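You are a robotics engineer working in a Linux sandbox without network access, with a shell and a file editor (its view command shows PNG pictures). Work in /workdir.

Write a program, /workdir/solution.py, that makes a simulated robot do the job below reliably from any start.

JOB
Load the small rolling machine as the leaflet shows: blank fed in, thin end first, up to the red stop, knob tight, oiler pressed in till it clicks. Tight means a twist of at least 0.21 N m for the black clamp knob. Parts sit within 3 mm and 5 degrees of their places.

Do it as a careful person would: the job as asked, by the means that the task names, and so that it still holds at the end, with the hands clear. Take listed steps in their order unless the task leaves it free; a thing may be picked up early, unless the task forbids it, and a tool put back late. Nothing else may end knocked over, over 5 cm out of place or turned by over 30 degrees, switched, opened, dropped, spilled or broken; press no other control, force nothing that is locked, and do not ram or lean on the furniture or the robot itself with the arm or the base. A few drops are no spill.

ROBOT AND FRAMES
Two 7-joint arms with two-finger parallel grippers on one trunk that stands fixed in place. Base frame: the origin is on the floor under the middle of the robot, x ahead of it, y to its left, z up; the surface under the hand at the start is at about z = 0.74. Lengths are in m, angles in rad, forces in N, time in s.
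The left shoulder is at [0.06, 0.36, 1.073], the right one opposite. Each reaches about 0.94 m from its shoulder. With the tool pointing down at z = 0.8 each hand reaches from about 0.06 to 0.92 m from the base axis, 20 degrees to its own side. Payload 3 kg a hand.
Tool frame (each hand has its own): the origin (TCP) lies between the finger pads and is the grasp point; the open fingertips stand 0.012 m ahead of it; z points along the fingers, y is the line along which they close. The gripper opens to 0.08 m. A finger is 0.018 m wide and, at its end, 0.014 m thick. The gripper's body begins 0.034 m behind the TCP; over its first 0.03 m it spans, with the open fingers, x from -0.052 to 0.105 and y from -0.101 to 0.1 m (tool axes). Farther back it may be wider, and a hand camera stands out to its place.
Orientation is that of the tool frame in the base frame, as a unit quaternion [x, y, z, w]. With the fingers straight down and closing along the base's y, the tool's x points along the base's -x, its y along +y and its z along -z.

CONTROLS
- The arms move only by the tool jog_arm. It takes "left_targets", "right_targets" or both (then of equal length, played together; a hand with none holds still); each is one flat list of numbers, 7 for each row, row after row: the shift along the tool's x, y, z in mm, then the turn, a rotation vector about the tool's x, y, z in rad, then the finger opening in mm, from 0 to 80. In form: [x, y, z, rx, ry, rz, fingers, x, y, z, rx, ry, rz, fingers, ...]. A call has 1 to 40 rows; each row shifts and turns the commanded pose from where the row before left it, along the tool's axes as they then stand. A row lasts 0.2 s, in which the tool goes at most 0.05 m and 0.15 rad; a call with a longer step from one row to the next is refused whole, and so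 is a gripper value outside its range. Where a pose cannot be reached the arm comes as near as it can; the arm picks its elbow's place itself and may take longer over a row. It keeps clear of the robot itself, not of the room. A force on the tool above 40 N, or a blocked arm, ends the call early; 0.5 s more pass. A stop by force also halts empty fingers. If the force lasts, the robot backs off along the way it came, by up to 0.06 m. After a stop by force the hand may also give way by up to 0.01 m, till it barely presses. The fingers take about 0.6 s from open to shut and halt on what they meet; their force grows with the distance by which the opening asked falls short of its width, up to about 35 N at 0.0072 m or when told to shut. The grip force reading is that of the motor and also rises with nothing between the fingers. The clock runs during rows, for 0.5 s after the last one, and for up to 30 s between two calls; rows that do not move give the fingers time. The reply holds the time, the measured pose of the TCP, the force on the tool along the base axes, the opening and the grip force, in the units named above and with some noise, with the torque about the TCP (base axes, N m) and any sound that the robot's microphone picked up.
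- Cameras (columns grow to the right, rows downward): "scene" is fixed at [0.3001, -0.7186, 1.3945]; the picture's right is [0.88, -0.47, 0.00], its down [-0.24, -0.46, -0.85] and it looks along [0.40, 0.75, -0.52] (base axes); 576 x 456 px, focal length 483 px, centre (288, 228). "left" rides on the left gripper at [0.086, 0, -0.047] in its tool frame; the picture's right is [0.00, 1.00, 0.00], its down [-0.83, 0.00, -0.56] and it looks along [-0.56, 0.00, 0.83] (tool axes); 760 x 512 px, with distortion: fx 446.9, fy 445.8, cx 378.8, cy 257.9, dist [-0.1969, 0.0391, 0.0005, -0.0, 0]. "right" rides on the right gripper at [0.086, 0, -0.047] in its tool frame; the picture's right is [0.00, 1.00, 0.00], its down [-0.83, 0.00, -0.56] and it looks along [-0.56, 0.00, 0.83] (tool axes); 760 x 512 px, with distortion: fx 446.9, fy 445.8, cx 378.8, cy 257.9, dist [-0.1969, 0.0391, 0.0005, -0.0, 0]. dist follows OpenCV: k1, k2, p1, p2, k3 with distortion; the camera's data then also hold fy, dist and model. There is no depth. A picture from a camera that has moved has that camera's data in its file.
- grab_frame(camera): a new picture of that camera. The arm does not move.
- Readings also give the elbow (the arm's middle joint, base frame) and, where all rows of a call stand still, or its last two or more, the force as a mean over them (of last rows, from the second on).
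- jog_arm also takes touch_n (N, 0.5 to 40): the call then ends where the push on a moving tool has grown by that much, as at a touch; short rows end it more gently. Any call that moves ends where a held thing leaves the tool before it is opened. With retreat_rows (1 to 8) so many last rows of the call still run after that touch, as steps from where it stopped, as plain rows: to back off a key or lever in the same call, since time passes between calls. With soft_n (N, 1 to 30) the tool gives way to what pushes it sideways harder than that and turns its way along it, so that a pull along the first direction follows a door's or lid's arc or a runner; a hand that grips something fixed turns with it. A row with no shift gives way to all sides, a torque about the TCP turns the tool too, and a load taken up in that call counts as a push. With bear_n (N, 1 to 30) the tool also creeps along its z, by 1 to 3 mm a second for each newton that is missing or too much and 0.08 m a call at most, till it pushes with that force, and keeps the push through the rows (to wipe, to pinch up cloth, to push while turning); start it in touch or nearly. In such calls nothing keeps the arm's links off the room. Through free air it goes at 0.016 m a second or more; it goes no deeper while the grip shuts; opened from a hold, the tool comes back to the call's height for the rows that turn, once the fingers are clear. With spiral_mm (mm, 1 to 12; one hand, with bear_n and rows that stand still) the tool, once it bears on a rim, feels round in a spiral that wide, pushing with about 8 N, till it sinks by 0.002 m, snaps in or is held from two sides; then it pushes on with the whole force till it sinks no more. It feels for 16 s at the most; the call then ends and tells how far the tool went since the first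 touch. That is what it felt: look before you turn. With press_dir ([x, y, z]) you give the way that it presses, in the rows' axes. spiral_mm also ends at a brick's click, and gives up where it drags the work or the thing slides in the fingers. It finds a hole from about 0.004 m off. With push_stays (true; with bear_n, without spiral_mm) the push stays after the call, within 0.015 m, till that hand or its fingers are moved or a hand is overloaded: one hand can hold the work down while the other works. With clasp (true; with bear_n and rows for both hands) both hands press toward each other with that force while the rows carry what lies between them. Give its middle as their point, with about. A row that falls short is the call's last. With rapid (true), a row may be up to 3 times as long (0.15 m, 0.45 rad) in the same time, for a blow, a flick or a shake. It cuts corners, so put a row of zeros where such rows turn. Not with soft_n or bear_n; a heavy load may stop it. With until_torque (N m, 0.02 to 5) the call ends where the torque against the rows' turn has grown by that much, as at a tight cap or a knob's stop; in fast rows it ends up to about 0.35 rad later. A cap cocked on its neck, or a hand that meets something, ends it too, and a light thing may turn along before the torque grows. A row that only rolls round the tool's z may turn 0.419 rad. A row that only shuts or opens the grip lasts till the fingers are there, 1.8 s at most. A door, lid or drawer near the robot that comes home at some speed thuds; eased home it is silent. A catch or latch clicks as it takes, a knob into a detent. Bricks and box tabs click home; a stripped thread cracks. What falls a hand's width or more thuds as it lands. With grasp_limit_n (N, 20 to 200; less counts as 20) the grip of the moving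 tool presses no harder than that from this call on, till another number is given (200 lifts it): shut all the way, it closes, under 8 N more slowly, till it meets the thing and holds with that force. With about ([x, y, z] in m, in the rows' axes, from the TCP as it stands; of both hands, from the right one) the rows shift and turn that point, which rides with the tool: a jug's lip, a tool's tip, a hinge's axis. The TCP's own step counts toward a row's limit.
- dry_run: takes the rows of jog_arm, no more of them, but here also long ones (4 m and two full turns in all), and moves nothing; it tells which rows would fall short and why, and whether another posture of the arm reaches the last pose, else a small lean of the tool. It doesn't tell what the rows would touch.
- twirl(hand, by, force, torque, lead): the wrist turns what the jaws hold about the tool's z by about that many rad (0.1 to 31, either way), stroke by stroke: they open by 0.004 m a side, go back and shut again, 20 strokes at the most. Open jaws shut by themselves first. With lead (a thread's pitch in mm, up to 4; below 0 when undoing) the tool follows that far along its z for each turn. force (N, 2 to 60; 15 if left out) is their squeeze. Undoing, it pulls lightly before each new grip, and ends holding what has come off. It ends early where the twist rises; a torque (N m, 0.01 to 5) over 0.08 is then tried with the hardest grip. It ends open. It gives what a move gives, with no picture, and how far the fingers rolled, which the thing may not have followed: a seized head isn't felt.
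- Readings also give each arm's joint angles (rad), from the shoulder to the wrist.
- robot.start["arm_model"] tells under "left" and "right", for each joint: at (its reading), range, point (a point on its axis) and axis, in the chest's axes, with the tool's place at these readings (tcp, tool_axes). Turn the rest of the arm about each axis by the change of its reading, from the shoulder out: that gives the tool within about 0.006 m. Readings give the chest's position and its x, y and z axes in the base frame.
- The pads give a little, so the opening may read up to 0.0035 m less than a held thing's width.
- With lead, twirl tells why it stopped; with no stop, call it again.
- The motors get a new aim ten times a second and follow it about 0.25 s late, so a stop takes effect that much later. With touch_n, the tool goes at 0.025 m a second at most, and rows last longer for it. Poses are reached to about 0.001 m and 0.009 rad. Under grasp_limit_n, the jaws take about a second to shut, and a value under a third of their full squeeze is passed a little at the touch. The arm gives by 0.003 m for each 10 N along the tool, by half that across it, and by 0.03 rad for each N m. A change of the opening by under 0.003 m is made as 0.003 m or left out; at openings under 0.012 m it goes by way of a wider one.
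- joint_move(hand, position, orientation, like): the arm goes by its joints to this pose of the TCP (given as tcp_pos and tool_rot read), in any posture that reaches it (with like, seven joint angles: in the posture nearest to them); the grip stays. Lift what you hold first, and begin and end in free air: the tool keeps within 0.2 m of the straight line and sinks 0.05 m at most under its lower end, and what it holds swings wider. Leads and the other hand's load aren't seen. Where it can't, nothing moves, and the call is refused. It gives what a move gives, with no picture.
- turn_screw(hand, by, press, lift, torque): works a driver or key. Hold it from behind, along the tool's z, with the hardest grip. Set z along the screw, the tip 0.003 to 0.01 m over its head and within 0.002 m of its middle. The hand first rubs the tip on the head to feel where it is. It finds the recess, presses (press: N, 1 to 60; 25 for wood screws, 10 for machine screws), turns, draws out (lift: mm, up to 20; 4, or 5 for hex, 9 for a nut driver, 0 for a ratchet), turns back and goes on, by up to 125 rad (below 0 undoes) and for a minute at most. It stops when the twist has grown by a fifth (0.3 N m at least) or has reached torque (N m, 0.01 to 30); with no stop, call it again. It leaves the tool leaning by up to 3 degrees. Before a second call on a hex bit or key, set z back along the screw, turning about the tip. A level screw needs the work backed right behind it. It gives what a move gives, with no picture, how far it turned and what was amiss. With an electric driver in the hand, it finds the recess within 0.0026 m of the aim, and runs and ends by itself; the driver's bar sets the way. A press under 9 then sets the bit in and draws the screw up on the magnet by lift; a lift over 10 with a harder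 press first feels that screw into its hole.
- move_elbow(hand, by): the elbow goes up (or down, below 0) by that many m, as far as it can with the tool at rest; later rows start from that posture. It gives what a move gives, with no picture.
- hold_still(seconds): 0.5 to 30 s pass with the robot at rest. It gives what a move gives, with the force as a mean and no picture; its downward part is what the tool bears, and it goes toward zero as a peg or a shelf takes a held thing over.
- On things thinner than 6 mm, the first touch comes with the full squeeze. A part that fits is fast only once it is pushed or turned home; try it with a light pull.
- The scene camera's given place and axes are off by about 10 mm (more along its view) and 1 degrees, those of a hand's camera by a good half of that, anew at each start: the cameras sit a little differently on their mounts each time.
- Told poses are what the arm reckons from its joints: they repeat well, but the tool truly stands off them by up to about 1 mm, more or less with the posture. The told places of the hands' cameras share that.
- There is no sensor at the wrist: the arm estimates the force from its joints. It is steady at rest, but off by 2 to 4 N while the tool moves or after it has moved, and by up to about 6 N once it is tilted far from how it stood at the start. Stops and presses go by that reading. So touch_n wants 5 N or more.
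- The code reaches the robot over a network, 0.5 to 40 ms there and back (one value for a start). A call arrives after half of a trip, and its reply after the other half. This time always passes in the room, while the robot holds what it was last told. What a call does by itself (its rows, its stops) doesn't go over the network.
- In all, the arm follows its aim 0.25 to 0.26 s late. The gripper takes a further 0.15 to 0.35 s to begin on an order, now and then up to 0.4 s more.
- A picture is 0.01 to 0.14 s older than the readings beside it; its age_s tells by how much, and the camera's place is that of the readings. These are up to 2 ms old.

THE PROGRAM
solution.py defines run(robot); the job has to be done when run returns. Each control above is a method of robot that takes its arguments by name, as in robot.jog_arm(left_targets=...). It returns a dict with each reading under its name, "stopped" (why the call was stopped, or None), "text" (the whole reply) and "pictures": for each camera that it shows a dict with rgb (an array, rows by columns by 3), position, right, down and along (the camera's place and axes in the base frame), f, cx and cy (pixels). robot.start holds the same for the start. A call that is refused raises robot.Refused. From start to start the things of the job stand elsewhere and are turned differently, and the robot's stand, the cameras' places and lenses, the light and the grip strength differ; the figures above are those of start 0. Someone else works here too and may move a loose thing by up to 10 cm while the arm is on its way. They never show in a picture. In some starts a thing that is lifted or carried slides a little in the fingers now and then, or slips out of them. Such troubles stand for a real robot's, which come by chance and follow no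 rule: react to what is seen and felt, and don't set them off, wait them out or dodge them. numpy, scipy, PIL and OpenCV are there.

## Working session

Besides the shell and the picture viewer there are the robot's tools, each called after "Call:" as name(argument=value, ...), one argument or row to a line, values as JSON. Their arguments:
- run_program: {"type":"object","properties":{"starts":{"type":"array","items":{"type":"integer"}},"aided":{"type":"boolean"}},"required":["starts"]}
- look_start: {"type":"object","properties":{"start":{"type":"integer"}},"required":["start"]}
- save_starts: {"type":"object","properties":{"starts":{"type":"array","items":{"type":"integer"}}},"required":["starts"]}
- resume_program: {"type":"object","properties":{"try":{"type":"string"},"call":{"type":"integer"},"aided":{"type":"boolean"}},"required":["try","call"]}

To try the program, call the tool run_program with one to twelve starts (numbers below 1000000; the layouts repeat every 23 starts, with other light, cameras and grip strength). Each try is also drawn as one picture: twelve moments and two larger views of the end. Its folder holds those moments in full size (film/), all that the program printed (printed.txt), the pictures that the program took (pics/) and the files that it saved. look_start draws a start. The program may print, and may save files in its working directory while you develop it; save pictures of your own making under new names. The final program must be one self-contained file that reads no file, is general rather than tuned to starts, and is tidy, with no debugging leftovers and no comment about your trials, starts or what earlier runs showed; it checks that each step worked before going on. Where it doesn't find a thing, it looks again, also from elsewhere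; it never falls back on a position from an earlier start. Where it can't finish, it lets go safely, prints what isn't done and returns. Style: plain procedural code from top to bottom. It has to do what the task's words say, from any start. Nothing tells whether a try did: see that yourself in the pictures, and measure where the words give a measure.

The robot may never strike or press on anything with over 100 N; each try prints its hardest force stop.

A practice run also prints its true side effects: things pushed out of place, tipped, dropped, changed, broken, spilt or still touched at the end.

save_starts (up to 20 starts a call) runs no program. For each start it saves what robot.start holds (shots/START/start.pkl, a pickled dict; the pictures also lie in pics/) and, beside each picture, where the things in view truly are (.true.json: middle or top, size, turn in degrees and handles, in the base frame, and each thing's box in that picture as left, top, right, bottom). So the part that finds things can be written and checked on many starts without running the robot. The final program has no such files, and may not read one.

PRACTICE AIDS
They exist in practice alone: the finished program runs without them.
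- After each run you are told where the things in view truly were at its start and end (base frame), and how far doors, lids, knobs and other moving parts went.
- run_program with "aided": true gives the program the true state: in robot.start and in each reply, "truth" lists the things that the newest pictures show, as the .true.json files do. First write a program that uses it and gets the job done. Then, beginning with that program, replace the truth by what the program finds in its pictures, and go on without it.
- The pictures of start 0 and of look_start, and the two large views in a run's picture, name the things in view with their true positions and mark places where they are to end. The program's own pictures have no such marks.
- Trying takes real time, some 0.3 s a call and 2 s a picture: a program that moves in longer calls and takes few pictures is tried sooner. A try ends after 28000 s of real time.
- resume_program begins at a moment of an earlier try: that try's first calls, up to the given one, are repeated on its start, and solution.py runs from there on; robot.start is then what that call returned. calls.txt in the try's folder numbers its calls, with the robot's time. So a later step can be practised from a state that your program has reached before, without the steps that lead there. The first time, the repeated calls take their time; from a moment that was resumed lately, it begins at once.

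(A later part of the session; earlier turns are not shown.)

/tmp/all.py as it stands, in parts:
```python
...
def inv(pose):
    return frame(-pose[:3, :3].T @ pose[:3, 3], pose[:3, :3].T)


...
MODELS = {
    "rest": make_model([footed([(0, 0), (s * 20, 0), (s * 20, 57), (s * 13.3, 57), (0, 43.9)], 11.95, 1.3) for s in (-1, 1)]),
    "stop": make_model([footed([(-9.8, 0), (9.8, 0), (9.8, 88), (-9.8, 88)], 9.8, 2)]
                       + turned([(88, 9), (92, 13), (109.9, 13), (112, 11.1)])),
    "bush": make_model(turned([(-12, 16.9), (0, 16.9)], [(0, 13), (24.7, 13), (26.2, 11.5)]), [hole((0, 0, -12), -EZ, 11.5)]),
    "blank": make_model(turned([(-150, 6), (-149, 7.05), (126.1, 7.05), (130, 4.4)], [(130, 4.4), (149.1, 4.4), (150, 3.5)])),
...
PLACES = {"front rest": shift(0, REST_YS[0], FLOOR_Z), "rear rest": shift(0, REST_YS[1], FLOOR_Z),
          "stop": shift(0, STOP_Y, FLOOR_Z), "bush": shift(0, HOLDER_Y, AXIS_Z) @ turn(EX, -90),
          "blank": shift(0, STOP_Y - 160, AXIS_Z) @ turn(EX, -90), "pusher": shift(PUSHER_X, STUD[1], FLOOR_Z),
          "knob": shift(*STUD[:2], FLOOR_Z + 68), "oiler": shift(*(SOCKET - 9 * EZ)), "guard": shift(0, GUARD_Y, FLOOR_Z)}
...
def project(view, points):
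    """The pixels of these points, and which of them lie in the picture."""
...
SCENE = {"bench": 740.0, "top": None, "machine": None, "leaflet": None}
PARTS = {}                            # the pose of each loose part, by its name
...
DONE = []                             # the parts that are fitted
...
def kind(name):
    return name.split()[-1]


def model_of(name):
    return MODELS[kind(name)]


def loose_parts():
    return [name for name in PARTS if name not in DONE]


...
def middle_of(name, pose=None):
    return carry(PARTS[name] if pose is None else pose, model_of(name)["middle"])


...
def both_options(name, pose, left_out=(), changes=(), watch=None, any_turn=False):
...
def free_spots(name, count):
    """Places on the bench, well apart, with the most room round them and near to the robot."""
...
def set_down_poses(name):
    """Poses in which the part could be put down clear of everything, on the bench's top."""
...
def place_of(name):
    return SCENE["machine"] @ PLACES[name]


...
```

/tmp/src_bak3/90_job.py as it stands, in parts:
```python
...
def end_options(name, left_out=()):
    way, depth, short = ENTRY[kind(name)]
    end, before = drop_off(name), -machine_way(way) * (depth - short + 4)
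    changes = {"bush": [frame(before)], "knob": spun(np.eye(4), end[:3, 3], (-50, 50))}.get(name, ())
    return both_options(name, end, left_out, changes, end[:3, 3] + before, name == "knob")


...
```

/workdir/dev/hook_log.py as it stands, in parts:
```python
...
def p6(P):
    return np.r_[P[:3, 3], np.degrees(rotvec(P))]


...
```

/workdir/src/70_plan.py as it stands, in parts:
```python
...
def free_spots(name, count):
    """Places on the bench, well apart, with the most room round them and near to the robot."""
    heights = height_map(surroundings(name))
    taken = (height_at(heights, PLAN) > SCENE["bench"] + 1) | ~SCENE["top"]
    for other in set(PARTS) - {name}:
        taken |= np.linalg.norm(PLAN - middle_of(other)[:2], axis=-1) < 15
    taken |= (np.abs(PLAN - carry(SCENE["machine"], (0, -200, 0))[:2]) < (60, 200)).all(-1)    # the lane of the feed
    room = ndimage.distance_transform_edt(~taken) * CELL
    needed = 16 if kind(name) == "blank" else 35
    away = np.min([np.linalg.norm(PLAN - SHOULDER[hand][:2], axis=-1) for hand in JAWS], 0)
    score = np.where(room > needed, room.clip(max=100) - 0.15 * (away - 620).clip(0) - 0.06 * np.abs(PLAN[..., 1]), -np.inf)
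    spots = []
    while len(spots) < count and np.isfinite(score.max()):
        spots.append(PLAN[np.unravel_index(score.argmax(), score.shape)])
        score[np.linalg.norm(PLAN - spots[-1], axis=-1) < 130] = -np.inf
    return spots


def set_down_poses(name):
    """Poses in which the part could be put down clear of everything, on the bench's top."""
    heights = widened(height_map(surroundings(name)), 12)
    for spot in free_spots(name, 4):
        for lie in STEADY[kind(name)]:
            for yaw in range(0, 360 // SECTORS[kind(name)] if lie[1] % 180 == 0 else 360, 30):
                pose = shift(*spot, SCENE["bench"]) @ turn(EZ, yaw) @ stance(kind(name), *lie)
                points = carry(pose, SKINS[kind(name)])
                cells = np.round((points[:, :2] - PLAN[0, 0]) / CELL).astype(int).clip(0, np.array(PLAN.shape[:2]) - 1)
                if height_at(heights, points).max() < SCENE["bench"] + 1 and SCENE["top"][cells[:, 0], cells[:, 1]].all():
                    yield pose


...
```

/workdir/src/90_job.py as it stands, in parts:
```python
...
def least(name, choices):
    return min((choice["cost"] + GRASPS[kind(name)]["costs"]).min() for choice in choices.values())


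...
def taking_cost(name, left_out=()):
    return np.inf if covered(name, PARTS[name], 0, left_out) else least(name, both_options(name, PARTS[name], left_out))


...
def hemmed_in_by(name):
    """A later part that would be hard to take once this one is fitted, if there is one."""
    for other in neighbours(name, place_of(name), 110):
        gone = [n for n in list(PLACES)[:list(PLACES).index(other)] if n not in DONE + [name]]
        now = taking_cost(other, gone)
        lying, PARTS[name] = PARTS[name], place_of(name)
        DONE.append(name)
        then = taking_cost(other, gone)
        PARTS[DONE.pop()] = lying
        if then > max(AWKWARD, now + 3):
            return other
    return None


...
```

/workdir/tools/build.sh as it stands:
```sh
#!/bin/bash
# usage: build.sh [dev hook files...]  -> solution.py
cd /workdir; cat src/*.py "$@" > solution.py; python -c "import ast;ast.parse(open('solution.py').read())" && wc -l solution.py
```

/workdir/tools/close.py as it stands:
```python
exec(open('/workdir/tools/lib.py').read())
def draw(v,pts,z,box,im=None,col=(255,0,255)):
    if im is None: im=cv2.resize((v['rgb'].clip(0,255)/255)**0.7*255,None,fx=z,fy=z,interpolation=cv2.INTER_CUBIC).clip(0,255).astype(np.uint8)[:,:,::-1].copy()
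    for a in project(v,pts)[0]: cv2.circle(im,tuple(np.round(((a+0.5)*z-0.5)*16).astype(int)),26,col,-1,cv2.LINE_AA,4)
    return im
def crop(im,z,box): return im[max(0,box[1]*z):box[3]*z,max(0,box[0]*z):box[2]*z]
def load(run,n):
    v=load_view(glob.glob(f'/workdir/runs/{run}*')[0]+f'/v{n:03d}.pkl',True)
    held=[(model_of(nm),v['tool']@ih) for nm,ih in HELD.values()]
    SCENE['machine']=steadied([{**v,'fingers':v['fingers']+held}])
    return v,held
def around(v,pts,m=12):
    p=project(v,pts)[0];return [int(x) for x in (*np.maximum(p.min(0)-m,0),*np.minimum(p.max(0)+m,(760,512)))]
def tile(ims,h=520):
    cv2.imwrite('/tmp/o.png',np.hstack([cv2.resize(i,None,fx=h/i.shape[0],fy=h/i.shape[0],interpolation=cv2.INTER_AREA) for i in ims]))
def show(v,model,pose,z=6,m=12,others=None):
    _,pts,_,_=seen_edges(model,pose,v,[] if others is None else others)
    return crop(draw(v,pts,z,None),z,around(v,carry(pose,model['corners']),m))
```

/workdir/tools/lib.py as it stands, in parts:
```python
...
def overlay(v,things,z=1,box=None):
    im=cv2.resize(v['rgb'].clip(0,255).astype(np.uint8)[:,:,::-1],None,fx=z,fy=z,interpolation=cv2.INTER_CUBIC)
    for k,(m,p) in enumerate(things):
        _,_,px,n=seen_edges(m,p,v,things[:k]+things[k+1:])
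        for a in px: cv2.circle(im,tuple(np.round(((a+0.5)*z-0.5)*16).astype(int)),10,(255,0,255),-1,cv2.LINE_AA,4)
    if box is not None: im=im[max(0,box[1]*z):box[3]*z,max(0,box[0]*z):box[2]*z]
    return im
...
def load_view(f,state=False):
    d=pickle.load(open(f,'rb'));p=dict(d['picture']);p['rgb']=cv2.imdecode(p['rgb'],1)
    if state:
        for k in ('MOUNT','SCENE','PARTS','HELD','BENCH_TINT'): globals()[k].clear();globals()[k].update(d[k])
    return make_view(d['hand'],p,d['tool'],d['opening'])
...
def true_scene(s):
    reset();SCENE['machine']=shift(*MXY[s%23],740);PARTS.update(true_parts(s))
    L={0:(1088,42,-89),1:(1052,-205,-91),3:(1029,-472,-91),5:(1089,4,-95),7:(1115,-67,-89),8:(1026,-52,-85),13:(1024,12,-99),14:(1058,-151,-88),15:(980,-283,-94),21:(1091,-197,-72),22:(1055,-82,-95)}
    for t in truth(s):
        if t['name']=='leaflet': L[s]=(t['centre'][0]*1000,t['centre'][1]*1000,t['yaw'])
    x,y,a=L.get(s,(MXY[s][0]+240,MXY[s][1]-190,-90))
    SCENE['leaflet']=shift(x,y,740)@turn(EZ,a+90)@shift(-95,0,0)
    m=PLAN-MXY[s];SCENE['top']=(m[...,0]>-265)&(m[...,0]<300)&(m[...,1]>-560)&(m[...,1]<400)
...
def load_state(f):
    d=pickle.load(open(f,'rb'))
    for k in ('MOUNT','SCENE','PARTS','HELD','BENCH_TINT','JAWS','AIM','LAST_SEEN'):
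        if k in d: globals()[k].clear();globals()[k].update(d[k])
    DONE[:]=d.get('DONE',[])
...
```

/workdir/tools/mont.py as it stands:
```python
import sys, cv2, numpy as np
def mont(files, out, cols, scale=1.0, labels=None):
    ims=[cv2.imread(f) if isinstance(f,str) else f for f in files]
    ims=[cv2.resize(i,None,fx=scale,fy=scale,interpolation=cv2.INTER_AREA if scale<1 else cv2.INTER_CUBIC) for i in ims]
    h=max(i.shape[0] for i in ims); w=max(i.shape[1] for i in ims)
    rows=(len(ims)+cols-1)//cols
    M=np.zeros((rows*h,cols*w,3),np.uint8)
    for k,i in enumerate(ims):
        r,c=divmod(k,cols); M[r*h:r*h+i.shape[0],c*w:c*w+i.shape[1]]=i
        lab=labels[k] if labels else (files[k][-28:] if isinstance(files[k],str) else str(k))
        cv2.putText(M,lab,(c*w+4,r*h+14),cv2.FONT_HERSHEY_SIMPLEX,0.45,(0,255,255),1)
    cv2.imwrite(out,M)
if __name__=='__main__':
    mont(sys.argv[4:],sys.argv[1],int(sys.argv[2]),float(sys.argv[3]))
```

View /tmp/o.png

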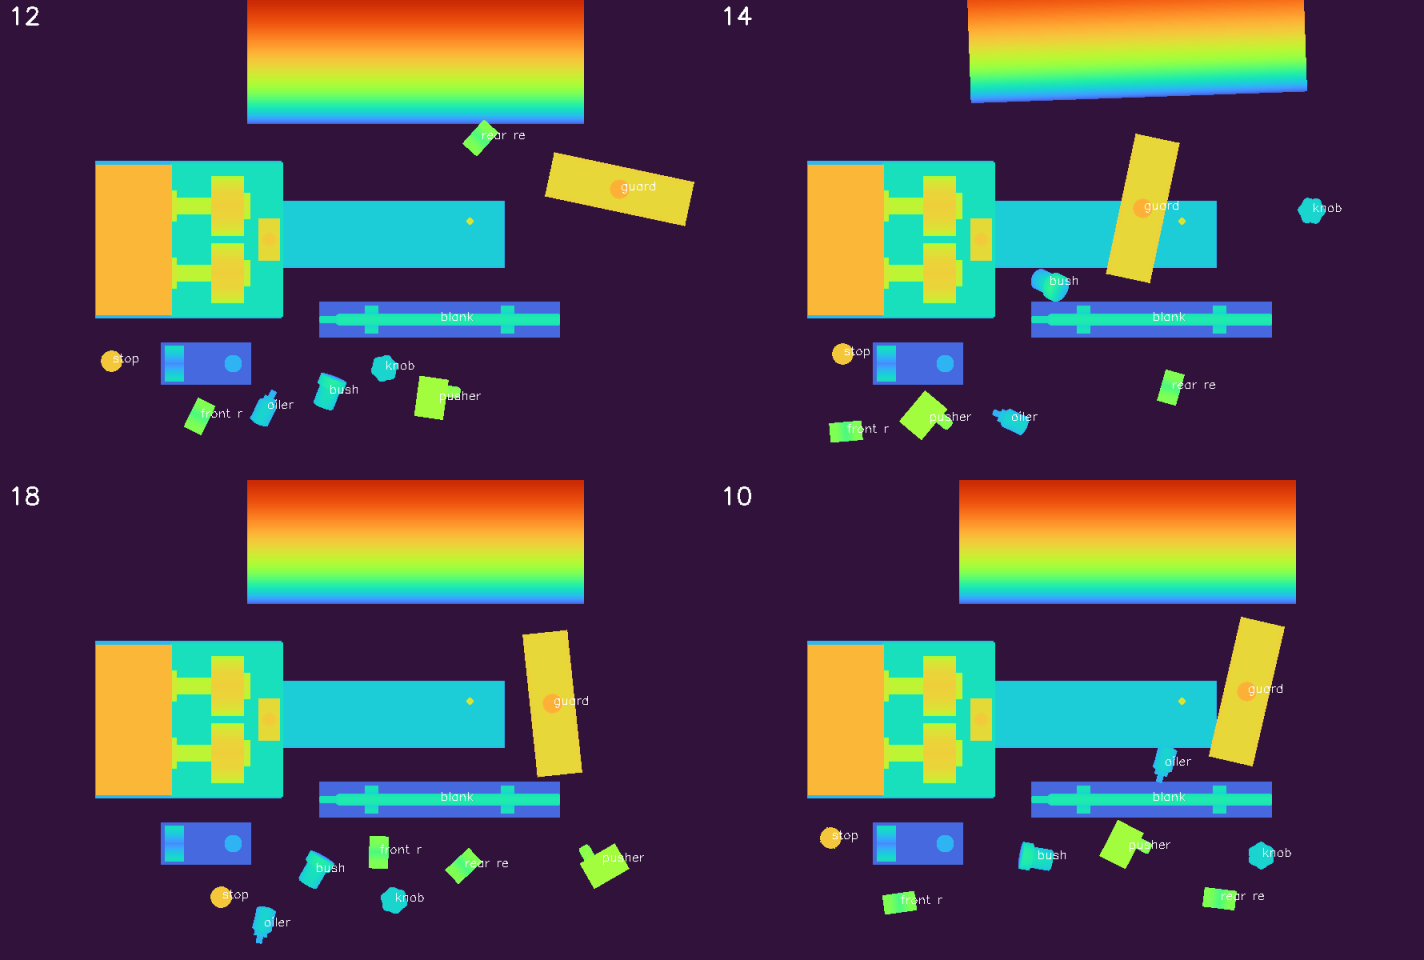

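```bash
cd /workdir && tail -1 /tmp/p1.txt; python - <<'EOF'
p='src/90_job.py';s=open(p).read()
s=s.replace('''        gone = [n for n in list(PLACES)[:list(PLACES).index(other)] if n not in DONE + [name]]
        now = taking_cost(other, gone)
''','''        now = taking_cost(other, loose_parts())
''').replace('then = taking_cost(other, gone)','then = taking_cost(other, loose_parts())')
open(p,'w').write(s)
EOF
cat > /tmp/a.py <<'EOF'
exec(open('/workdir/tools/lib.py').read())
def log(*a): print(*a)
true_scene(18);DONE.clear()
for n in list(PLACES)[:4]: PARTS[n]=place_of(n);DONE.append(n)
st=both_options('guard',PARTS['guard']);en=end_options('guard',loose_parts())
print(least('guard',st),least('guard',en),free_spots('guard',4),len(list(set_down_poses('guard'))))
true_scene(14);DONE.clear()
print(taking_cost('bush'),taking_cost('bush',['guard']),taking_cost('bush',['guard','blank']))
EOF
python /tmp/a.py
```

```text
 9 bus:>busl12.1 bus:l9.3 arc 14/17 gua:>guar7.5 78s
1.6249931526536985 3.6219744549725763 [array([668., 380.]), array([ 640., -148.]), array([640.,  28.]), array([796., 404.])] 7
inf inf inf
```

```bash
cd /workdir && tail -1 /tmp/p1.txt; python - <<'EOF'
p='src/70_plan.py';s=open(p).read()
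s=s.replace('''    needed = 16 if kind(name) == "blank" else 35
''','''    needed = {"blank": 16, "guard": 55}.get(name, 35)
''')
s=s.replace('''spots[-1], axis=-1) < 130]''','''spots[-1], axis=-1) < 100]''')
s=s.replace('''free_spots(name, 4):''','''free_spots(name, 8 if name in ("blank", "guard") else 5):''')
open(p,'w').write(s)
EOF
tools/build.sh dev/hook_log.py
```

```text
 9 bus:>busl12.1 bus:l9.3 arc 14/17 gua:>guar7.5 78s
2049 solution.py
```

Call:
run_program(
  starts=[17,12,14,4],
)

```text
start 17: the program ran to its end; ended at 596 s after 294 calls; force stops 0; side effects: none; picture: runs/025_start17/film.png
truly, at the start (base frame, m): green vee rest middle [0.545, 0.017, 0.769], turned -1.0 degrees; green vee rest middle [0.611, -0.028, 0.769], turned 18.0 degrees; red depth stop middle [0.624, 0.21, 0.796], turned -81.0 degrees; bronze guide bush middle [0.568, 0.248, 0.756], turned -124.0 degrees; short steel blank middle [0.685, -0.17, 0.766], turned -90.0 degrees; blue pusher block middle [0.612, -0.334, 0.774], turned -78.0 degrees; clear die guard middle [0.853, -0.406, 0.803], turned 174.0 degrees; black clamp knob middle [0.604, -0.265, 0.752], turned -87.0 degrees; brass drip oiler middle [0.602, -0.106, 0.752], turned -133.0 degrees
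truly, at the end (base frame, m): green vee rest middle [0.785, -0.147, 0.785], turned 90.0 degrees; green vee rest middle [0.785, -0.051, 0.785], turned 90.0 degrees; red depth stop middle [0.785, 0.138, 0.812], turned 90.0 degrees; bronze guide bush middle [0.785, 0.024, 0.809], turned -89.0 degrees; short steel blank middle [0.685, -0.17, 0.766], turned -90.0 degrees; blue pusher block middle [0.612, -0.334, 0.774], turned -78.0 degrees; clear die guard middle [0.853, -0.406, 0.803], turned 174.0 degrees; black clamp knob middle [0.604, -0.265, 0.752], turned -87.0 degrees; brass drip oiler middle [0.602, -0.106, 0.752], turned -133.0 degrees
bush: the bush has slipped out of the fingers
bush: the bush lies otherwise than it seemed
bush: the bush is not where it was left
bush: the bush is not to be seen
bush: the bush is not to be seen
bush: the bush is not to be seen
bush: the bush is not to be seen
bush: the bush is not to be seen
Not done: bush, blank, pusher, knob, oiler, guard.

start 12: the program ran to its end; ended at 133 s after 48 calls; force stops 0; side effects: none; picture: runs/025_start12/film.png
truly, at the start (base frame, m): green vee rest middle [0.564, 0.23, 0.769], turned 64.0 degrees; green vee rest middle [0.912, -0.121, 0.769], turned -132.0 degrees; red depth stop middle [0.633, 0.34, 0.796], turned -70.0 degrees; bronze guide bush middle [0.594, 0.069, 0.756], turned -21.0 degrees; short steel blank middle [0.685, -0.07, 0.766], turned -90.0 degrees; blue pusher block middle [0.586, -0.068, 0.774], turned 82.0 degrees; clear die guard middle [0.848, -0.295, 0.803], turned -12.0 degrees; black clamp knob middle [0.624, -0.001, 0.752], turned 74.0 degrees; brass drip oiler middle [0.575, 0.147, 0.752], turned -26.0 degrees
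truly, at the end (base frame, m): green vee rest middle [0.785, 0.048, 0.785], turned 90.0 degrees; green vee rest middle [0.912, -0.121, 0.769], turned -132.0 degrees; red depth stop middle [0.633, 0.34, 0.796], turned -70.0 degrees; bronze guide bush middle [0.594, 0.069, 0.756], turned -21.0 degrees; short steel blank middle [0.685, -0.07, 0.766], turned -90.0 degrees; blue pusher block middle [0.586, -0.068, 0.774], turned 82.0 degrees; clear die guard middle [0.848, -0.295, 0.803], turned -12.0 degrees; black clamp knob middle [0.624, -0.001, 0.752], turned 74.0 degrees; brass drip oiler middle [0.575, 0.147, 0.752], turned -26.0 degrees
rear rest: the rear rest cannot be taken and moved
rear rest: the rear rest cannot be taken and moved
rear rest: the rear rest cannot be taken and moved
rear rest: the rear rest cannot be taken and moved
rear rest: the rear rest cannot be taken and moved
rear rest: the rear rest cannot be taken and moved
rear rest: the rear rest cannot be taken and moved
rear rest: the rear rest cannot be taken and moved
Not done: rear rest, stop, bush, blank, pusher, knob, oiler, guard.

start 14: the program ran to its end; ended at 283 s after 135 calls; force stops 0; side effects: none; picture: runs/025_start14/film.png
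truly, at the start (base frame, m): green vee rest middle [0.545, 0.212, 0.769], turned 5.0 degrees; green vee rest middle [0.6, -0.194, 0.769], turned -106.0 degrees; red depth stop middle [0.642, 0.216, 0.796], turned -84.0 degrees; bronze guide bush middle [0.73, -0.041, 0.755], turned -116.0 degrees; short steel blank middle [0.685, -0.17, 0.766], turned -90.0 degrees; blue pusher block middle [0.56, 0.109, 0.774], turned 50.0 degrees; clear die guard middle [0.824, -0.159, 0.803], turned 78.0 degrees; black clamp knob middle [0.821, -0.37, 0.752], turned 175.0 degrees; brass drip oiler middle [0.56, 0.007, 0.752], turned 65.0 degrees
truly, at the end (base frame, m): green vee rest middle [0.785, -0.148, 0.785], turned 90.0 degrees; green vee rest middle [0.785, -0.052, 0.785], turned -90.0 degrees; red depth stop middle [0.785, 0.138, 0.812], turned 0.0 degrees; bronze guide bush middle [0.73, -0.041, 0.755], turned -116.0 degrees; short steel blank middle [0.685, -0.17, 0.766], turned -90.0 degrees; blue pusher block middle [0.56, 0.109, 0.774], turned 50.0 degrees; clear die guard middle [0.663, -0.506, 0.803], turned 90.0 degrees; black clamp knob middle [0.821, -0.37, 0.752], turned 175.0 degrees; brass drip oiler middle [0.56, 0.007, 0.752], turned 65.0 degrees
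front rest: the front rest has slipped out of the fingers
bush: the bush cannot be taken and moved
bush: the bush cannot be taken and moved
bush: the bush cannot be taken and moved
bush: the bush cannot be taken and moved
bush: the bush cannot be taken and moved
bush: the bush cannot be taken and moved
bush: the bush cannot be taken and moved
bush: the bush cannot be taken and moved
Not done: bush, blank, pusher, knob, oiler, guard.

start 4: the program ran to its end; ended at 658 s after 330 calls; force stops 0; side effects: none; picture: runs/025_start4/film.png
truly, at the start (base frame, m): green vee rest middle [0.615, 0.012, 0.769], turned 96.0 degrees; green vee rest middle [0.682, -0.006, 0.769], turned -17.0 degrees; red depth stop middle [0.622, 0.295, 0.796], turned -88.0 degrees; bronze guide bush middle [0.603, 0.124, 0.756], turned -5.0 degrees; short steel blank middle [0.735, -0.07, 0.766], turned -90.0 degrees; blue pusher block middle [0.608, -0.194, 0.774], turned 151.0 degrees; clear die guard middle [0.826, -0.313, 0.803], turned -70.0 degrees; black clamp knob middle [0.601, -0.108, 0.752], turned -6.0 degrees; brass drip oiler middle [0.673, 0.124, 0.752], turned -47.0 degrees
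truly, at the end (base frame, m): green vee rest middle [0.835, -0.047, 0.785], turned 90.0 degrees; green vee rest middle [0.835, 0.048, 0.785], turned 90.0 degrees; red depth stop middle [0.835, 0.238, 0.812], turned 90.0 degrees; bronze guide bush middle [0.835, 0.127, 0.81], turned -90.0 degrees; short steel blank middle [0.735, -0.07, 0.766], turned -90.0 degrees; blue pusher block middle [0.608, -0.194, 0.774], turned 151.0 degrees; clear die guard middle [0.826, -0.313, 0.803], turned -70.0 degrees; black clamp knob middle [0.601, -0.108, 0.752], turned -6.0 degrees; brass drip oiler middle [0.673, 0.124, 0.752], turned -47.0 degrees
bush: the bush is not where it was left
bush: the bush is not to be seen
bush: the bush is not to be seen
bush: the bush is not to be seen
bush: the bush is not to be seen
bush: the bush is not to be seen
bush: the bush is not to be seen
bush: the bush is not to be seen
Not done: bush, blank, pusher, knob, oiler, guard.
```

```bash
cd /workdir; cat > tools/lg <<'EOF'
#!/bin/bash
# lg RUN[_startS] [from-pattern] [width]
f=$(ls -d /workdir/runs/$1* | head -1)/log.txt
grep -v "TOUCH \[\]\|\[view" $f | sed 's/  */ /g; s/\[ /[/g; s/ \]/]/g; s/stopped in row [0-9]* ([a-z]* hand): the force on the tool changed by as much as was asked[^[]*/TOUCH /' | awk -v p="$2" 'p==""||index($0,p){f=1} f' | cut -c1-${3:-170}
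EOF
tools/lg 025_start4 "" | head -80; tools/lg 025_start17 "===== bush" | head -50
```

```text
 37.3 #22 [834.8 150.07 739.87 -0. 0.01 0.01] [array([0.09, -4.13, -2.41, -0.08, 0.7 , 0.53]), array([-0.8 , -1.36, -0.84, -0.02, 0.13, 0.03])]
 37.3 #22 find pusher 0.85 381 [600.79 -190.24 740.25 0.01 -0.01 -119.07]
 37.3 #22 find stop 0.78 339 [622.38 295.31 740.16 -0.01 -0.03 0.7]
 37.3 #22 find front rest 0.78 946 [681.83 -6.09 740.17 -0. -0.04 73.4]
 37.3 #22 find rear rest 0.82 561 [614.62 11.58 739.99 0. 0. -174.15]
 37.3 #22 find guard 0.60 445 [825.72 -312.87 740.25 0.01 0. 19.58]
 37.3 #22 find blank 0.78 1476 [734.85 -70. 765.64 0.02 127.27 127.26]
 37.3 #22 find bush 0.66 410 [609.45 123.05 756.69 73.33 -79.56 -67.96]
 37.3 #22 find oiler 0.57 602 [688.64 106.47 751.75 40.18 -102.17 -102.21]
 37.3 #22 find knob 0.77 220 [600.83 -108.44 740.09 0. -0. 83.3]
 37.3 #22 ===== front rest call 22
 37.3 #22 plan front rest via None front rest left direct 7.5 detour inf
 71.8 #24 again front rest 0.92 [681.68 -7.9 740.32 -0. -0.04 73.37] [1.81 0.03]
 71.8 #24 review pusher 0.80 [1.5 0.]
 71.8 #24 review rear rest 0.91 [2.1 0.1]
 71.8 #24 review knob 0.73 [1.7 0.3]
 73.9 #26 again front rest 0.88 [681.66 -7.5 740.84 -0.01 -0.02 73.48] [0.66 0.11]
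 77.3 #29 down None [-0.11 0.06 0.53 0.25 -0.11 0.17] [0.5 0. 1.1]
 79.1 #30 grip 23.5 24 36.8 [0.4 0. 1.1]
 85.9 #33 in hand front rest 0.80 0.74 [1.59 0.25 -0.62 0.02 0.01 -0.01] [4.15 0.09 -2.27 -0.02 -2.96 0.02]
 85.9 #33 machine [0.05 1.03 0.36] [0.01 0.01 -0.06]
 85.9 #33 off [113.47 0.08]
 92.8 #37 in hand front rest 0.84 0.77 [0.04 0.03 -0.39 -0. 0. 0.] [1.41 0.03 -1.48 0. -2.9 0.]
 92.8 #37 machine [-0.02 0.9 0.67] [0.02 0.02 -0.06]
 92.8 #37 off [1.01 0.16]
 95.8 #39 peck [0 0 0] True in 1.5 [0.37 -0.5 4.46 -0. -0.06 -0.06] [-0.1 -0.2 0.3]
 98.0 #41 peck [-1 0 0] False in 5.5 [0.78 -0.42 0.49 -0.11 -0.17 -0.09] [-0.7 -0.3 0.2]
 99.4 #42 home False short 0.3 [-2.3 0.5 7.]
 99.4 #43 in hand front rest 0.95 0.94 [-0.03 -0.05 0.03 0.01 0. -0.01] [1.06 -0.06 -0.91 0. -2.87 -0.01]
 99.4 #43 left at [-0.12 0.57 0.28 0.02 0.17 -0.06] [-2.3 0.5 7.]
 105.0 #48 watch front rest 0.89 [0.5 -0.52 0.27 -0.01 0.03 -0.07]
 105.0 #48 ===== finish front rest call 48
 105.0 #48 ===== rear rest call 48
 105.0 #48 plan rear rest via None rear rest right direct 4.4 detour inf
 116.8 #51 again rear rest 0.85 [614.98 11.91 740.22 0.02 0.01 -174.13] [0.54 0.02]
 116.8 #51 review blank 0.54 [1. 0.]
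 116.8 #51 review bush 0.65 [0.8 0.4]
 116.8 #51 review oiler 0.69 [1. 0.4]
 116.8 #51 review knob 0.71 [0.4 0.]
 118.9 #53 again rear rest 0.77 [615.09 11.52 740.1 0.03 0.01 -173.81] [0.42 0.32]
 122.3 #56 down None [-0.81 -0.32 0.18 0.07 -0.05 0.12] [0. -1.7 2.]
 124.3 #57 grip 23.8 24 37.1 [1.1 -0.5 2.9]
 129.1 #60 in hand rear rest 0.79 0.80 [-0.01 0.18 -0.72 -0.06 0.01 0.05] [-0.44 0.18 -0.46 -0.06 0.59 0.05]
 129.1 #60 machine [-0.03 0.13 0.32] [0.02 0. 0.02]
 129.1 #60 off [114.7 0.12]
 136.0 #64 in hand rear rest 0.79 0.82 [0.11 -0.48 -0.16 -0.03 0.01 0.01] [-0.21 -0.49 0.04 -0.03 0.52 0.01]
 136.0 #64 machine [-0.06 -0.06 0.63] [-0. 0.02 0.05]
 136.0 #64 off [1.63 0.14]
 138.6 #66 peck [0 0 0] False in 5.4 [-0.12 -0.01 0.57 0.09 0. 0.03] [-0.1 0.6 -0.1]
 139.9 #67 home False short 0.4 [-2.1 -0.4 6.5]
 139.9 #68 in hand rear rest 0.91 0.90 [-0.32 -0.04 -0.02 -0.02 -0. 0.02] [-2.07 -0.04 1.75 -0.02 5.09 0.01]
 139.9 #68 left at [-0.37 -0.08 0.51 -0.1 0.11 0.13] [-2.1 -0.4 6.5]
 145.8 #73 watch rear rest 0.83 [0.15 0.45 0.55 0.04 -0.23 0.03]
 145.8 #73 ===== finish rear rest call 73
 145.8 #73 ===== stop call 73
 145.8 #73 plan stop via None stop left direct 5.3 detour inf
 155.2 #76 again stop 0.90 [622.48 294.15 740.31 -0. -0.03 2.32] [1.18 1.62]
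 155.2 #76 review bush 0.73 [1.4 0.1]
 155.2 #76 review oiler 0.72 [1.6 0.7]
 158.7 #79 down None [0.04 0.17 0.53 0.06 -0.18 0.13] [-0.6 0.2 -0.5]
 160.1 #80 grip 25.2 26 37.2 [-0.7 0.4 -0.4]
 168.6 #83 in hand stop 0.86 0.88 [0.99 1.87 0.21 -0.06 0.03 0.58] [0.66 1.87 0.44 -0.06 0.25 0.6]
 168.6 #83 machine [-1.38 0.59 -0.18] [-0.01 -0.01 -0.01]
 168.6 #83 off [107.11 0.83]
 175.3 #87 in hand stop 0.83 0.85 [0.37 -0.04 0.25 0.07 0.02 0.19] [-0.12 -0.06 0.6 0.05 0.33 0.14]
 175.3 #87 machine [-1.48 0.43 -0.1] [-0.02 -0.02 -0.02]
 175.3 #87 off [0.69 0.04]
 178.1 #89 peck [0 0 0] False in 8.1 [0.16 -0.47 3.93 -0.02 0.02 -0.03] [-0.6 0.8 -0.6]
 179.8 #90 home False short 0.3 [-2.2 1. 4.7]
 179.8 #91 in hand stop 0.85 0.85 [-0.32 0.05 0.09 -0.01 -0. 0.01] [-0.53 0.04 0.25 -0.02 0.16 -0.04]
 179.8 #91 left at [0.19 -0.07 0.19 -0.02 0.03 -0.04] [-2.2 1. 4.7]
 185.2 #96 watch stop 0.83 [-0.04 -0.54 0.65 -0.01 0.04 0.88]
 185.2 #96 ===== finish stop call 96
 185.2 #96 ===== bush call 96
 185.2 #96 plan bush via None bush left direct 9.0 detour 11.5
 216.1 #98 again bush 0.66 [610.07 123.11 756.44 73.35 -79.54 -67.93] [0.68 0.03]
 216.1 #98 review oiler 0.71 [0.8 0.]
 218.5 #100 again bush 0.69 [610.18 123.41 756.4 73.3 -79.6 -67.99] [0.33 0.08]
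 221.7 #103 down None [-0.3 -0.69 -0.46 0.05 -0.09 -0.13] [-0.5 -0.4 -0.8]
 223.0 #104 grip 33.099999999999994 34 36.9 [0. 0. -0.7]
 177.8 #94 ===== bush call 94
 177.8 #94 plan bush via None bush right direct 5.1 detour inf
 196.4 #97 again bush 0.74 [561.49 244.52 756.6 37.25 116.05 99.13] [4.13 1.6]
 198.8 #99 again bush 0.55 [561.5 244.74 756.99 37.26 116.04 99.11] [0.45 0.02]
 202.1 #102 down None [-0.57 -0.19 0.27 -0.1 0.12 -0.21] [-1.4 -1.6 1.1]
 203.4 #103 grip 33.6 34 22.9 [-1.2 -2. 1.2]
 205.2 #104 ~ jog_arm stopped in row 7 (right hand): the held thing left the tool; the commanded pose is now the measured one []
 205.2 #104 TROUBLE the bush has slipped out of the fingers
 205.2 #104 ===== bush call 104
 221.7 #113 review oiler 0.53 [0.2 0.5]
 221.7 #113 find bush 0.77 260 [574.82 258.43 766.01 0.93 180. -0.]
 221.7 #113 plan bush via None bush right direct 10.7 detour 11.1
 250.0 #116 again bush 0.93 [573.64 258.14 759.17 1.67 179.13 7.42] [6.91 4.8]
 252.1 #118 again bush 0.43 [573.69 257.88 759.19 4.39 179.01 7.4] [0.27 0.15]
 252.1 #118 TROUBLE the bush lies otherwise than it seemed
 252.1 #118 ===== bush call 118
 254.2 #119 plan bush via None bush right direct 11.2 detour 11.2
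 273.1 #121 again bush 0.81 [572.11 258.82 759.14 -0.16 179.19 7.43] [1.86 0.25]
 275.4 #123 again bush 0.62 [571.61 258.77 759.28 -5.2 179.26 7.46] [0.55 0.28]
 278.8 #126 down None [-0.16 -0.39 -0.03 -0.02 -0.17 0.25] [-0.5 0.2 1.4]
 280.1 #127 grip 34.0 34 23.4 [-0.3 -0.2 1.7]
 286.5 #130 in hand bush 0.29 0.49 [0.17 0.73 0.35 -0.01 -0. 0.] [4.85 1.51 -3.39 -0.01 -0.2 0.01]
 286.5 #130 machine [-1.71 0.44 0.84] [-0. -0. 0.01]
 286.5 #130 off [84. 0.32]
 292.1 #134 in hand bush 0.00 0.00 [-0.38 0.03 -0.52 0. 0. 0.] [1.71 0.01 -2.63 0. -4.79 0.]
 292.1 #134 slid bush 0.00 [1.71 0.01 -2.63 0. -4.79 0.]
 292.1 #134 machine [-1.69 0.36 0.88] [0.01 0. 0.04]
 292.1 #134 off [0.82 0.32]
 296.0 #136 peck [0 0 0] False in 14.5 [0.87 -3.46 0.32 0.3 -0.04 0.07] [3.8 -3.1 0.6]
 296.9 #137 left at [0.32 0.87 -3.46 0.07 0.3 -0.04] [0.1 -8.5 1.1]
 302.3 #142 watch bush 0.09 [-1.06 -1.21 -10.94 0.24 0.95 -0.01]
 302.3 #142 TROUBLE the bush is not where it was left
 302.3 #142 ===== bush call 142
 318.7 #151 review pusher 0.89 [0.9 0.1]
 318.7 #151 review blank 0.75 [0.1 0.]
 318.7 #151 review oiler 0.59 [0.4 0.3]
 318.7 #151 review knob 0.69 [0.3 0.8]
 318.7 #151 find bush 0.29 24 [801.02 11.35 785.73 4.36 129.8 118.58]
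 318.7 #151 find bush 0.20 19 [789.35 29.92 810.11 -90. -0.14 0.14]
 357.5 #173 review pusher 0.77 [0.5 0.1]
 357.5 #173 review guard 0.56 [0.8 0.1]
 357.5 #173 review blank 0.64 [0.2 0.]
 357.5 #173 review oiler 0.50 [0.2 0.2]
 357.5 #173 review knob 0.66 [0.3 0.6]
 357.5 #173 find bush 0.31 5 [962.04 -525.69 756.7 95.52 30.32 25.9]
 357.5 #173 find bush 0.28 4 [963.34 -527.89 756.53 96.35 26.48 22.62]
 357.5 #173 TROUBLE the bush is not to be seen
 357.5 #173 ===== bush call 173
 374.5 #181 review pusher 0.89 [0.9 0.1]
 374.5 #181 review blank 0.75 [0.1 0.]
```

```bash
cd /workdir && tools/lg 025_start4 "grip 33.09" | head -24 | grep -v review; cat > /tmp/a.py <<'EOF'
exec(open('/workdir/tools/close.py').read())
import re
def views_of(run,c0,c1):
    out=[]
    for l in open(glob.glob(f'/workdir/runs/{run}*')[0]+'/log.txt'):
        m=re.match(r'\s*[\d.]+ #(\d+)\s+\[view (\d+)',l)
        if m and c0<=int(m[1])<=c1: out.append(int(m[2]))
    return out
if __name__=='__main__':
    ims=[]
    for run,c0,c1 in (('025_start17',116,142),('025_start4',105,120)):
        for n in views_of(run,c0,c1)[-5:][:5]:
            v,held=load(run,n)
            th=held or [(MODELS['bush'],PARTS['bush'])] if (held or 'bush' in PARTS) else []
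            ims.append(overlay(v,th))
    mont(ims[:9],'/tmp/o.png',3,0.66)
EOF
python /tmp/a.py; sed -n '2,8p' /tmp/a.py >> tools/close.py
```

```text
 223.0 #104 grip 33.099999999999994 34 36.9 [0. 0. -0.7]
 228.9 #107 in hand bush 0.22 0.79 [0.8 -0.14 -0.58 0. -0. -0.03] [-1.33 -0.19 -1.68 -0.01 0.15 0.12]
 228.9 #107 machine [-0.09 -1.34 0.64] [0. 0. -0.03]
 228.9 #107 off [90.09 0.07]
 234.8 #111 in hand bush 0.05 0.06 [0.21 0.13 0.37 -0. -0. 0.] [-2.33 0.35 0.6 -0. -5.1 0.01]
 234.8 #111 slid bush 0.06 [-2.33 0.35 0.6 -0. -5.1 0.01]
 234.8 #111 machine [0.06 -1.34 0.66] [0.02 0.02 -0.06]
 234.8 #111 off [0.65 0.07]
 238.9 #113 peck [0 0 0] False in 13.3 [-0.16 -4.66 0.08 0.05 -0. 0.05] [-1.1 -2.7 -1.]
 239.8 #114 left at [-0.04 0.15 -1.15 -0.01 -0.14 -0.08] [-3.2 -3.5 -0.2]
 245.3 #119 watch bush 0.09 [0.07 0.94 -10.13 0.18 -0.18 -0.]
 245.3 #119 TROUBLE the bush is not where it was left
 245.3 #119 ===== bush call 119
 257.8 #127 find bush 0.19 14 [833.59 130.79 809.92 -89.99 -1.59 1.6]
 298.5 #149 find bush 0.21 2 [896.79 -427.78 756.59 96.24 27.08 23.13]
 298.5 #149 TROUBLE the bush is not to be seen
 298.5 #149 ===== bush call 149
```

View /tmp/o.png

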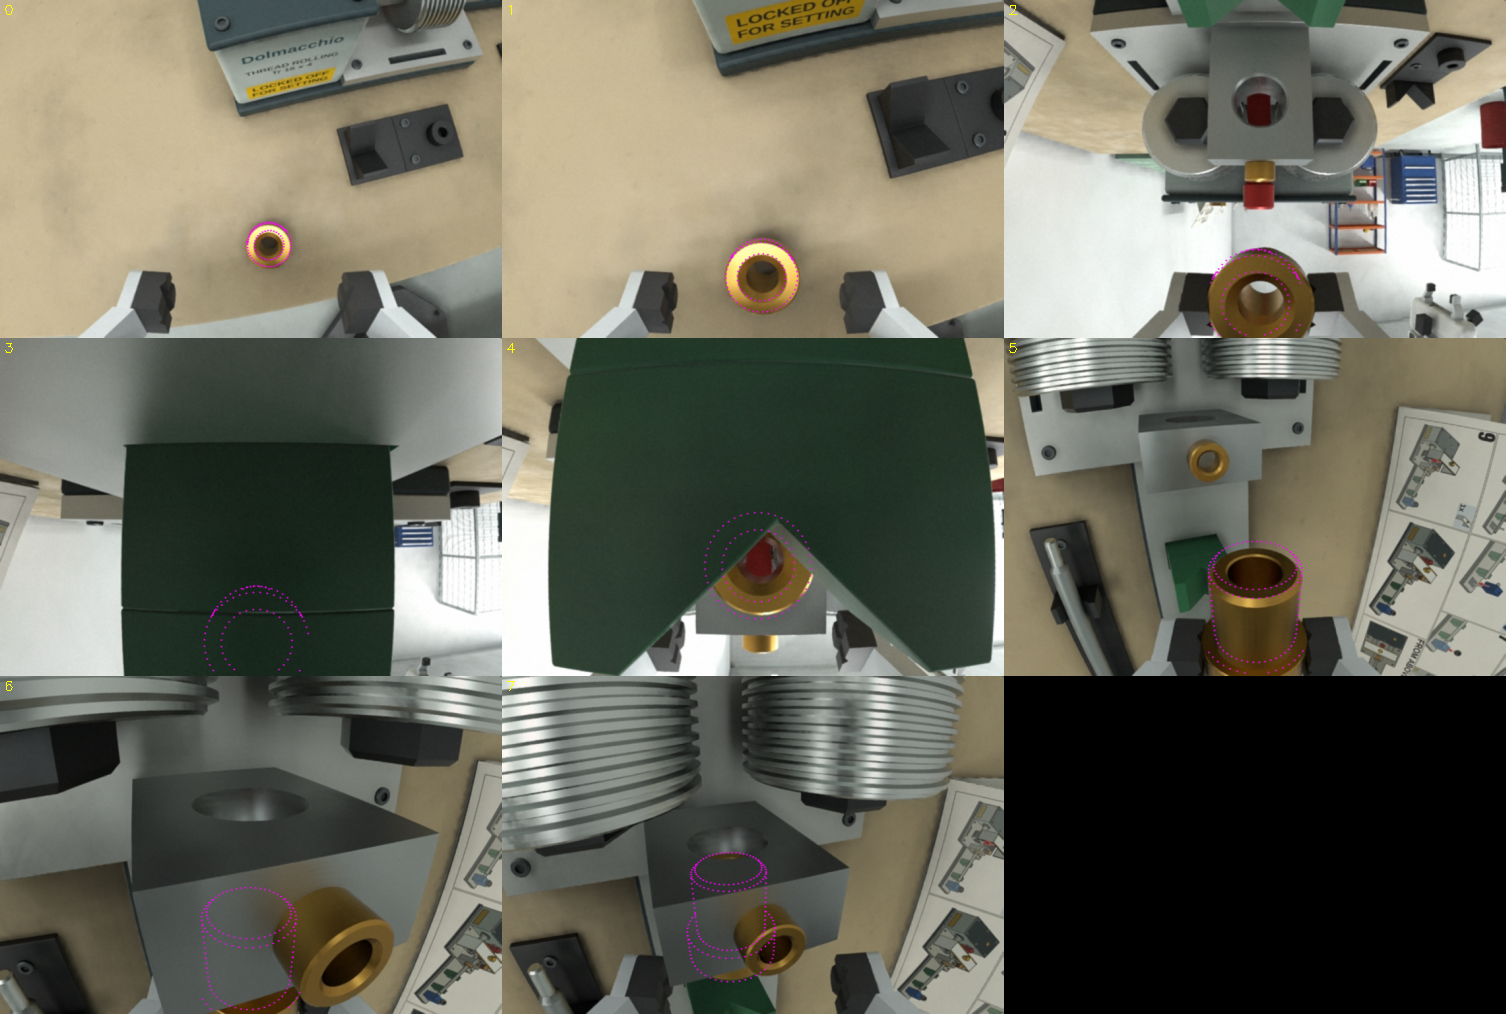

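```bash
cd /workdir && tools/lg 025_start14 "" | grep -v "review\|in hand\|machine\|off \|again" | head -60; cat > /tmp/a.py <<'EOF'
exec(open('/workdir/tools/close.py').read())
ims=[]
for run,name,ns in (('025_start14','bush',(4,5,10,11)),('025_start12','rear rest',(3,5,6,9))):
    load_state(sorted(glob.glob(f'/workdir/runs/{run}/s0*.pkl'))[0]);P=PARTS[name]
    print(name,p6(inv(SCENE['machine'])@P),p6(inv(SCENE['machine'])@SCENE['leaflet']))
    for n in ns:
        v=load_view(f'/workdir/runs/{run}/v{n:03d}.pkl')
        c=project(v,middle_of(name,P))[0].astype(int).clip((70,60),(690,450))
        ims.append(overlay(v,[(model_of(name),P)],3,(c[0]-65,c[1]-55,c[0]+65,c[1]+55)))
mont(ims,'/tmp/o.png',4,1)
EOF
python /tmp/a.py
```

```text
 36.2 #22 [784.7 49.99 739.74 -0.01 0. 0.05] [array([7.6 , 0.81, 8.23, 0.12, -0.31, 0.44]), array([0.38, -2.76, -11.62, 0.46, 0.23, 0.14])]
 36.2 #22 find pusher 0.77 410 [564.48 115.7 739.83 0. 0.04 140.45]
 36.2 #22 find stop 0.75 408 [641.58 216.41 739.97 -0.02 -0.01 94.97]
 36.2 #22 find front rest 0.69 493 [600.07 -193.83 740.17 -0.02 0.01 164.32]
 36.2 #22 find rear rest 0.80 281 [545.02 211.62 740.42 -0.03 0.01 94.55]
 36.2 #22 find guard 0.63 1712 [823.96 -158.86 740.38 -0.05 -0. 168.06]
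 36.2 #22 find blank 0.67 1253 [684.82 -169.99 765.61 0.04 -127.26 -127.26]
 36.2 #22 find bush 0.61 638 [726.66 -46.91 756.56 27.93 122.37 104.58]
 36.2 #22 find oiler 0.53 412 [569.64 27.8 751.93 88.4 -19.86 -19.86]
 36.2 #22 find knob 0.63 219 [821.34 -369.72 740.06 0.02 0.02 25.31]
 36.2 #22 ===== front rest call 22
 36.2 #22 plan front rest via None front rest right direct 7.2 detour inf
 78.5 #30 down None [0.65 0.27 0.12 -0.05 -0.16 -0.06] [-1.5 0.2 -1.6]
 80.5 #31 grip 39.6 40 24.5 [-0.7 -0.5 -1.9]
 82.7 #32 ~ jog_arm heard: thud | stopped in row 9 (right hand): the held thing left the tool; the commanded pose is now the measured one ['heard']
 82.7 #32 TROUBLE the front rest has slipped out of the fingers
 82.7 #32 ===== front rest call 32
 98.5 #42 find front rest 0.70 377 [598.97 -192.3 740.19 0.02 -0.02 -16.01]
 98.5 #42 plan front rest via None front rest right direct 7.2 detour inf
 116.7 #49 down None [-0.19 -0.7 -0.1 -0.02 0.03 -0.08] [0.2 0.1 -0.9]
 118.5 #50 grip 39.6 40 24.7 [0.1 0.1 -1.]
 132.7 #59 peck [0 0 0] False in 5.5 [-0.05 0.27 0.5 0.13 -0.09 -0.03] [-1. -0.5 -2.5]
 134.0 #60 home False short -0.0 [-3.4 -2.7 3.4]
 134.0 #61 left at [0.06 0.18 0.35 -0.05 0.02 -0.08] [-3.4 -2.7 3.4]
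 139.5 #66 watch front rest 0.76 [0.08 0.02 0.32 0.14 -0.02 0.15]
 139.5 #66 ===== finish front rest call 66
 139.5 #66 ===== rear rest call 66
 139.5 #66 plan rear rest via guard guard None direct inf detour 9.8
 148.9 #71 down None [-0.4 -0.06 0.01 0.08 -0.06 0.03] [-0.8 -1.6 -0.9]
 150.3 #72 grip 23.5 24 25.5 [-0.9 -1.7 -1.2]
 171.4 #85 plan rear rest via None rear rest right direct 3.3 detour inf
 187.3 #92 down None [-0.99 -0.39 -0.08 0.07 0.16 0.21] [0.7 -0.8 -0.8]
 189.1 #93 grip 39.6 40 25.4 [0.6 -1. -0.9]
 204.5 #102 peck [0 0 0] False in 5.6 [0.15 0.36 0.37 -0.16 -0.19 -0.16] [-0.1 -0.4 0.4]
 205.8 #103 home False short 0.2 [-3.2 -1.3 7.8]
 205.8 #104 left at [-0.44 -0.4 0.26 0. 0.01 -0.13] [-3.2 -1.3 7.8]
 211.4 #109 watch rear rest 0.80 [0.47 2.22 -0.09 -0.07 -0.04 -0.1]
 211.4 #109 ===== finish rear rest call 109
 211.4 #109 ===== stop call 109
 211.4 #109 plan stop via None stop left direct 4.7 detour inf
 223.5 #115 down None [1.07 -0.56 0.63 0.17 -0.11 0.34] [0.4 0.8 -1.3]
 225.0 #116 grip 25.7 26 24.8 [0.6 1.5 -1.1]
 240.3 #125 peck [0 0 0] True in 1.7 [-0.09 -0.88 10.27 -0.22 0.11 -0.01] [1.2 0.8 -3.3]
 242.7 #127 peck [-1 0 0] False in 7.6 [0.17 -0.66 4.37 -0.15 0.02 -0.] [-0.3 1.1 -1.7]
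 244.4 #128 home False short 0.5 [-1.9 2.4 6.]
 244.4 #129 left at [0.7 -0.37 0.15 -0.16 -0.2 0.03] [-1.9 2.4 6.]
 249.6 #134 watch stop 0.76 [-0.18 -0.89 0.76 -0.1 0.16 0.23]
 249.6 #134 ===== finish stop call 134
 249.6 #134 ===== bush call 134
 249.6 #134 plan bush via None bush left direct inf detour inf
 249.6 #134 TROUBLE the bush cannot be taken and moved
 249.6 #134 ===== bush call 134
 249.6 #134 plan bush via None bush left direct inf detour inf
 249.6 #134 TROUBLE the bush cannot be taken and moved
 249.6 #134 ===== bush call 134
 249.6 #134 plan bush via None bush left direct inf detour inf
 249.6 #134 TROUBLE the bush cannot be taken and moved
 249.6 #134 ===== bush call 134
 249.6 #134 plan bush via None bush left direct inf detour inf
 249.6 #134 TROUBLE the bush cannot be taken and moved
bush [-58.12 -96.85  16.8   27.98 122.32 104.57] [ 180.08 -206.16    0.      0.03   -0.      2.11]
rear rest [-220.89   80.05    0.68   -0.01    0.01  154.05] [ 181.23 -143.41    0.09    0.     -0.01    3.38]
```

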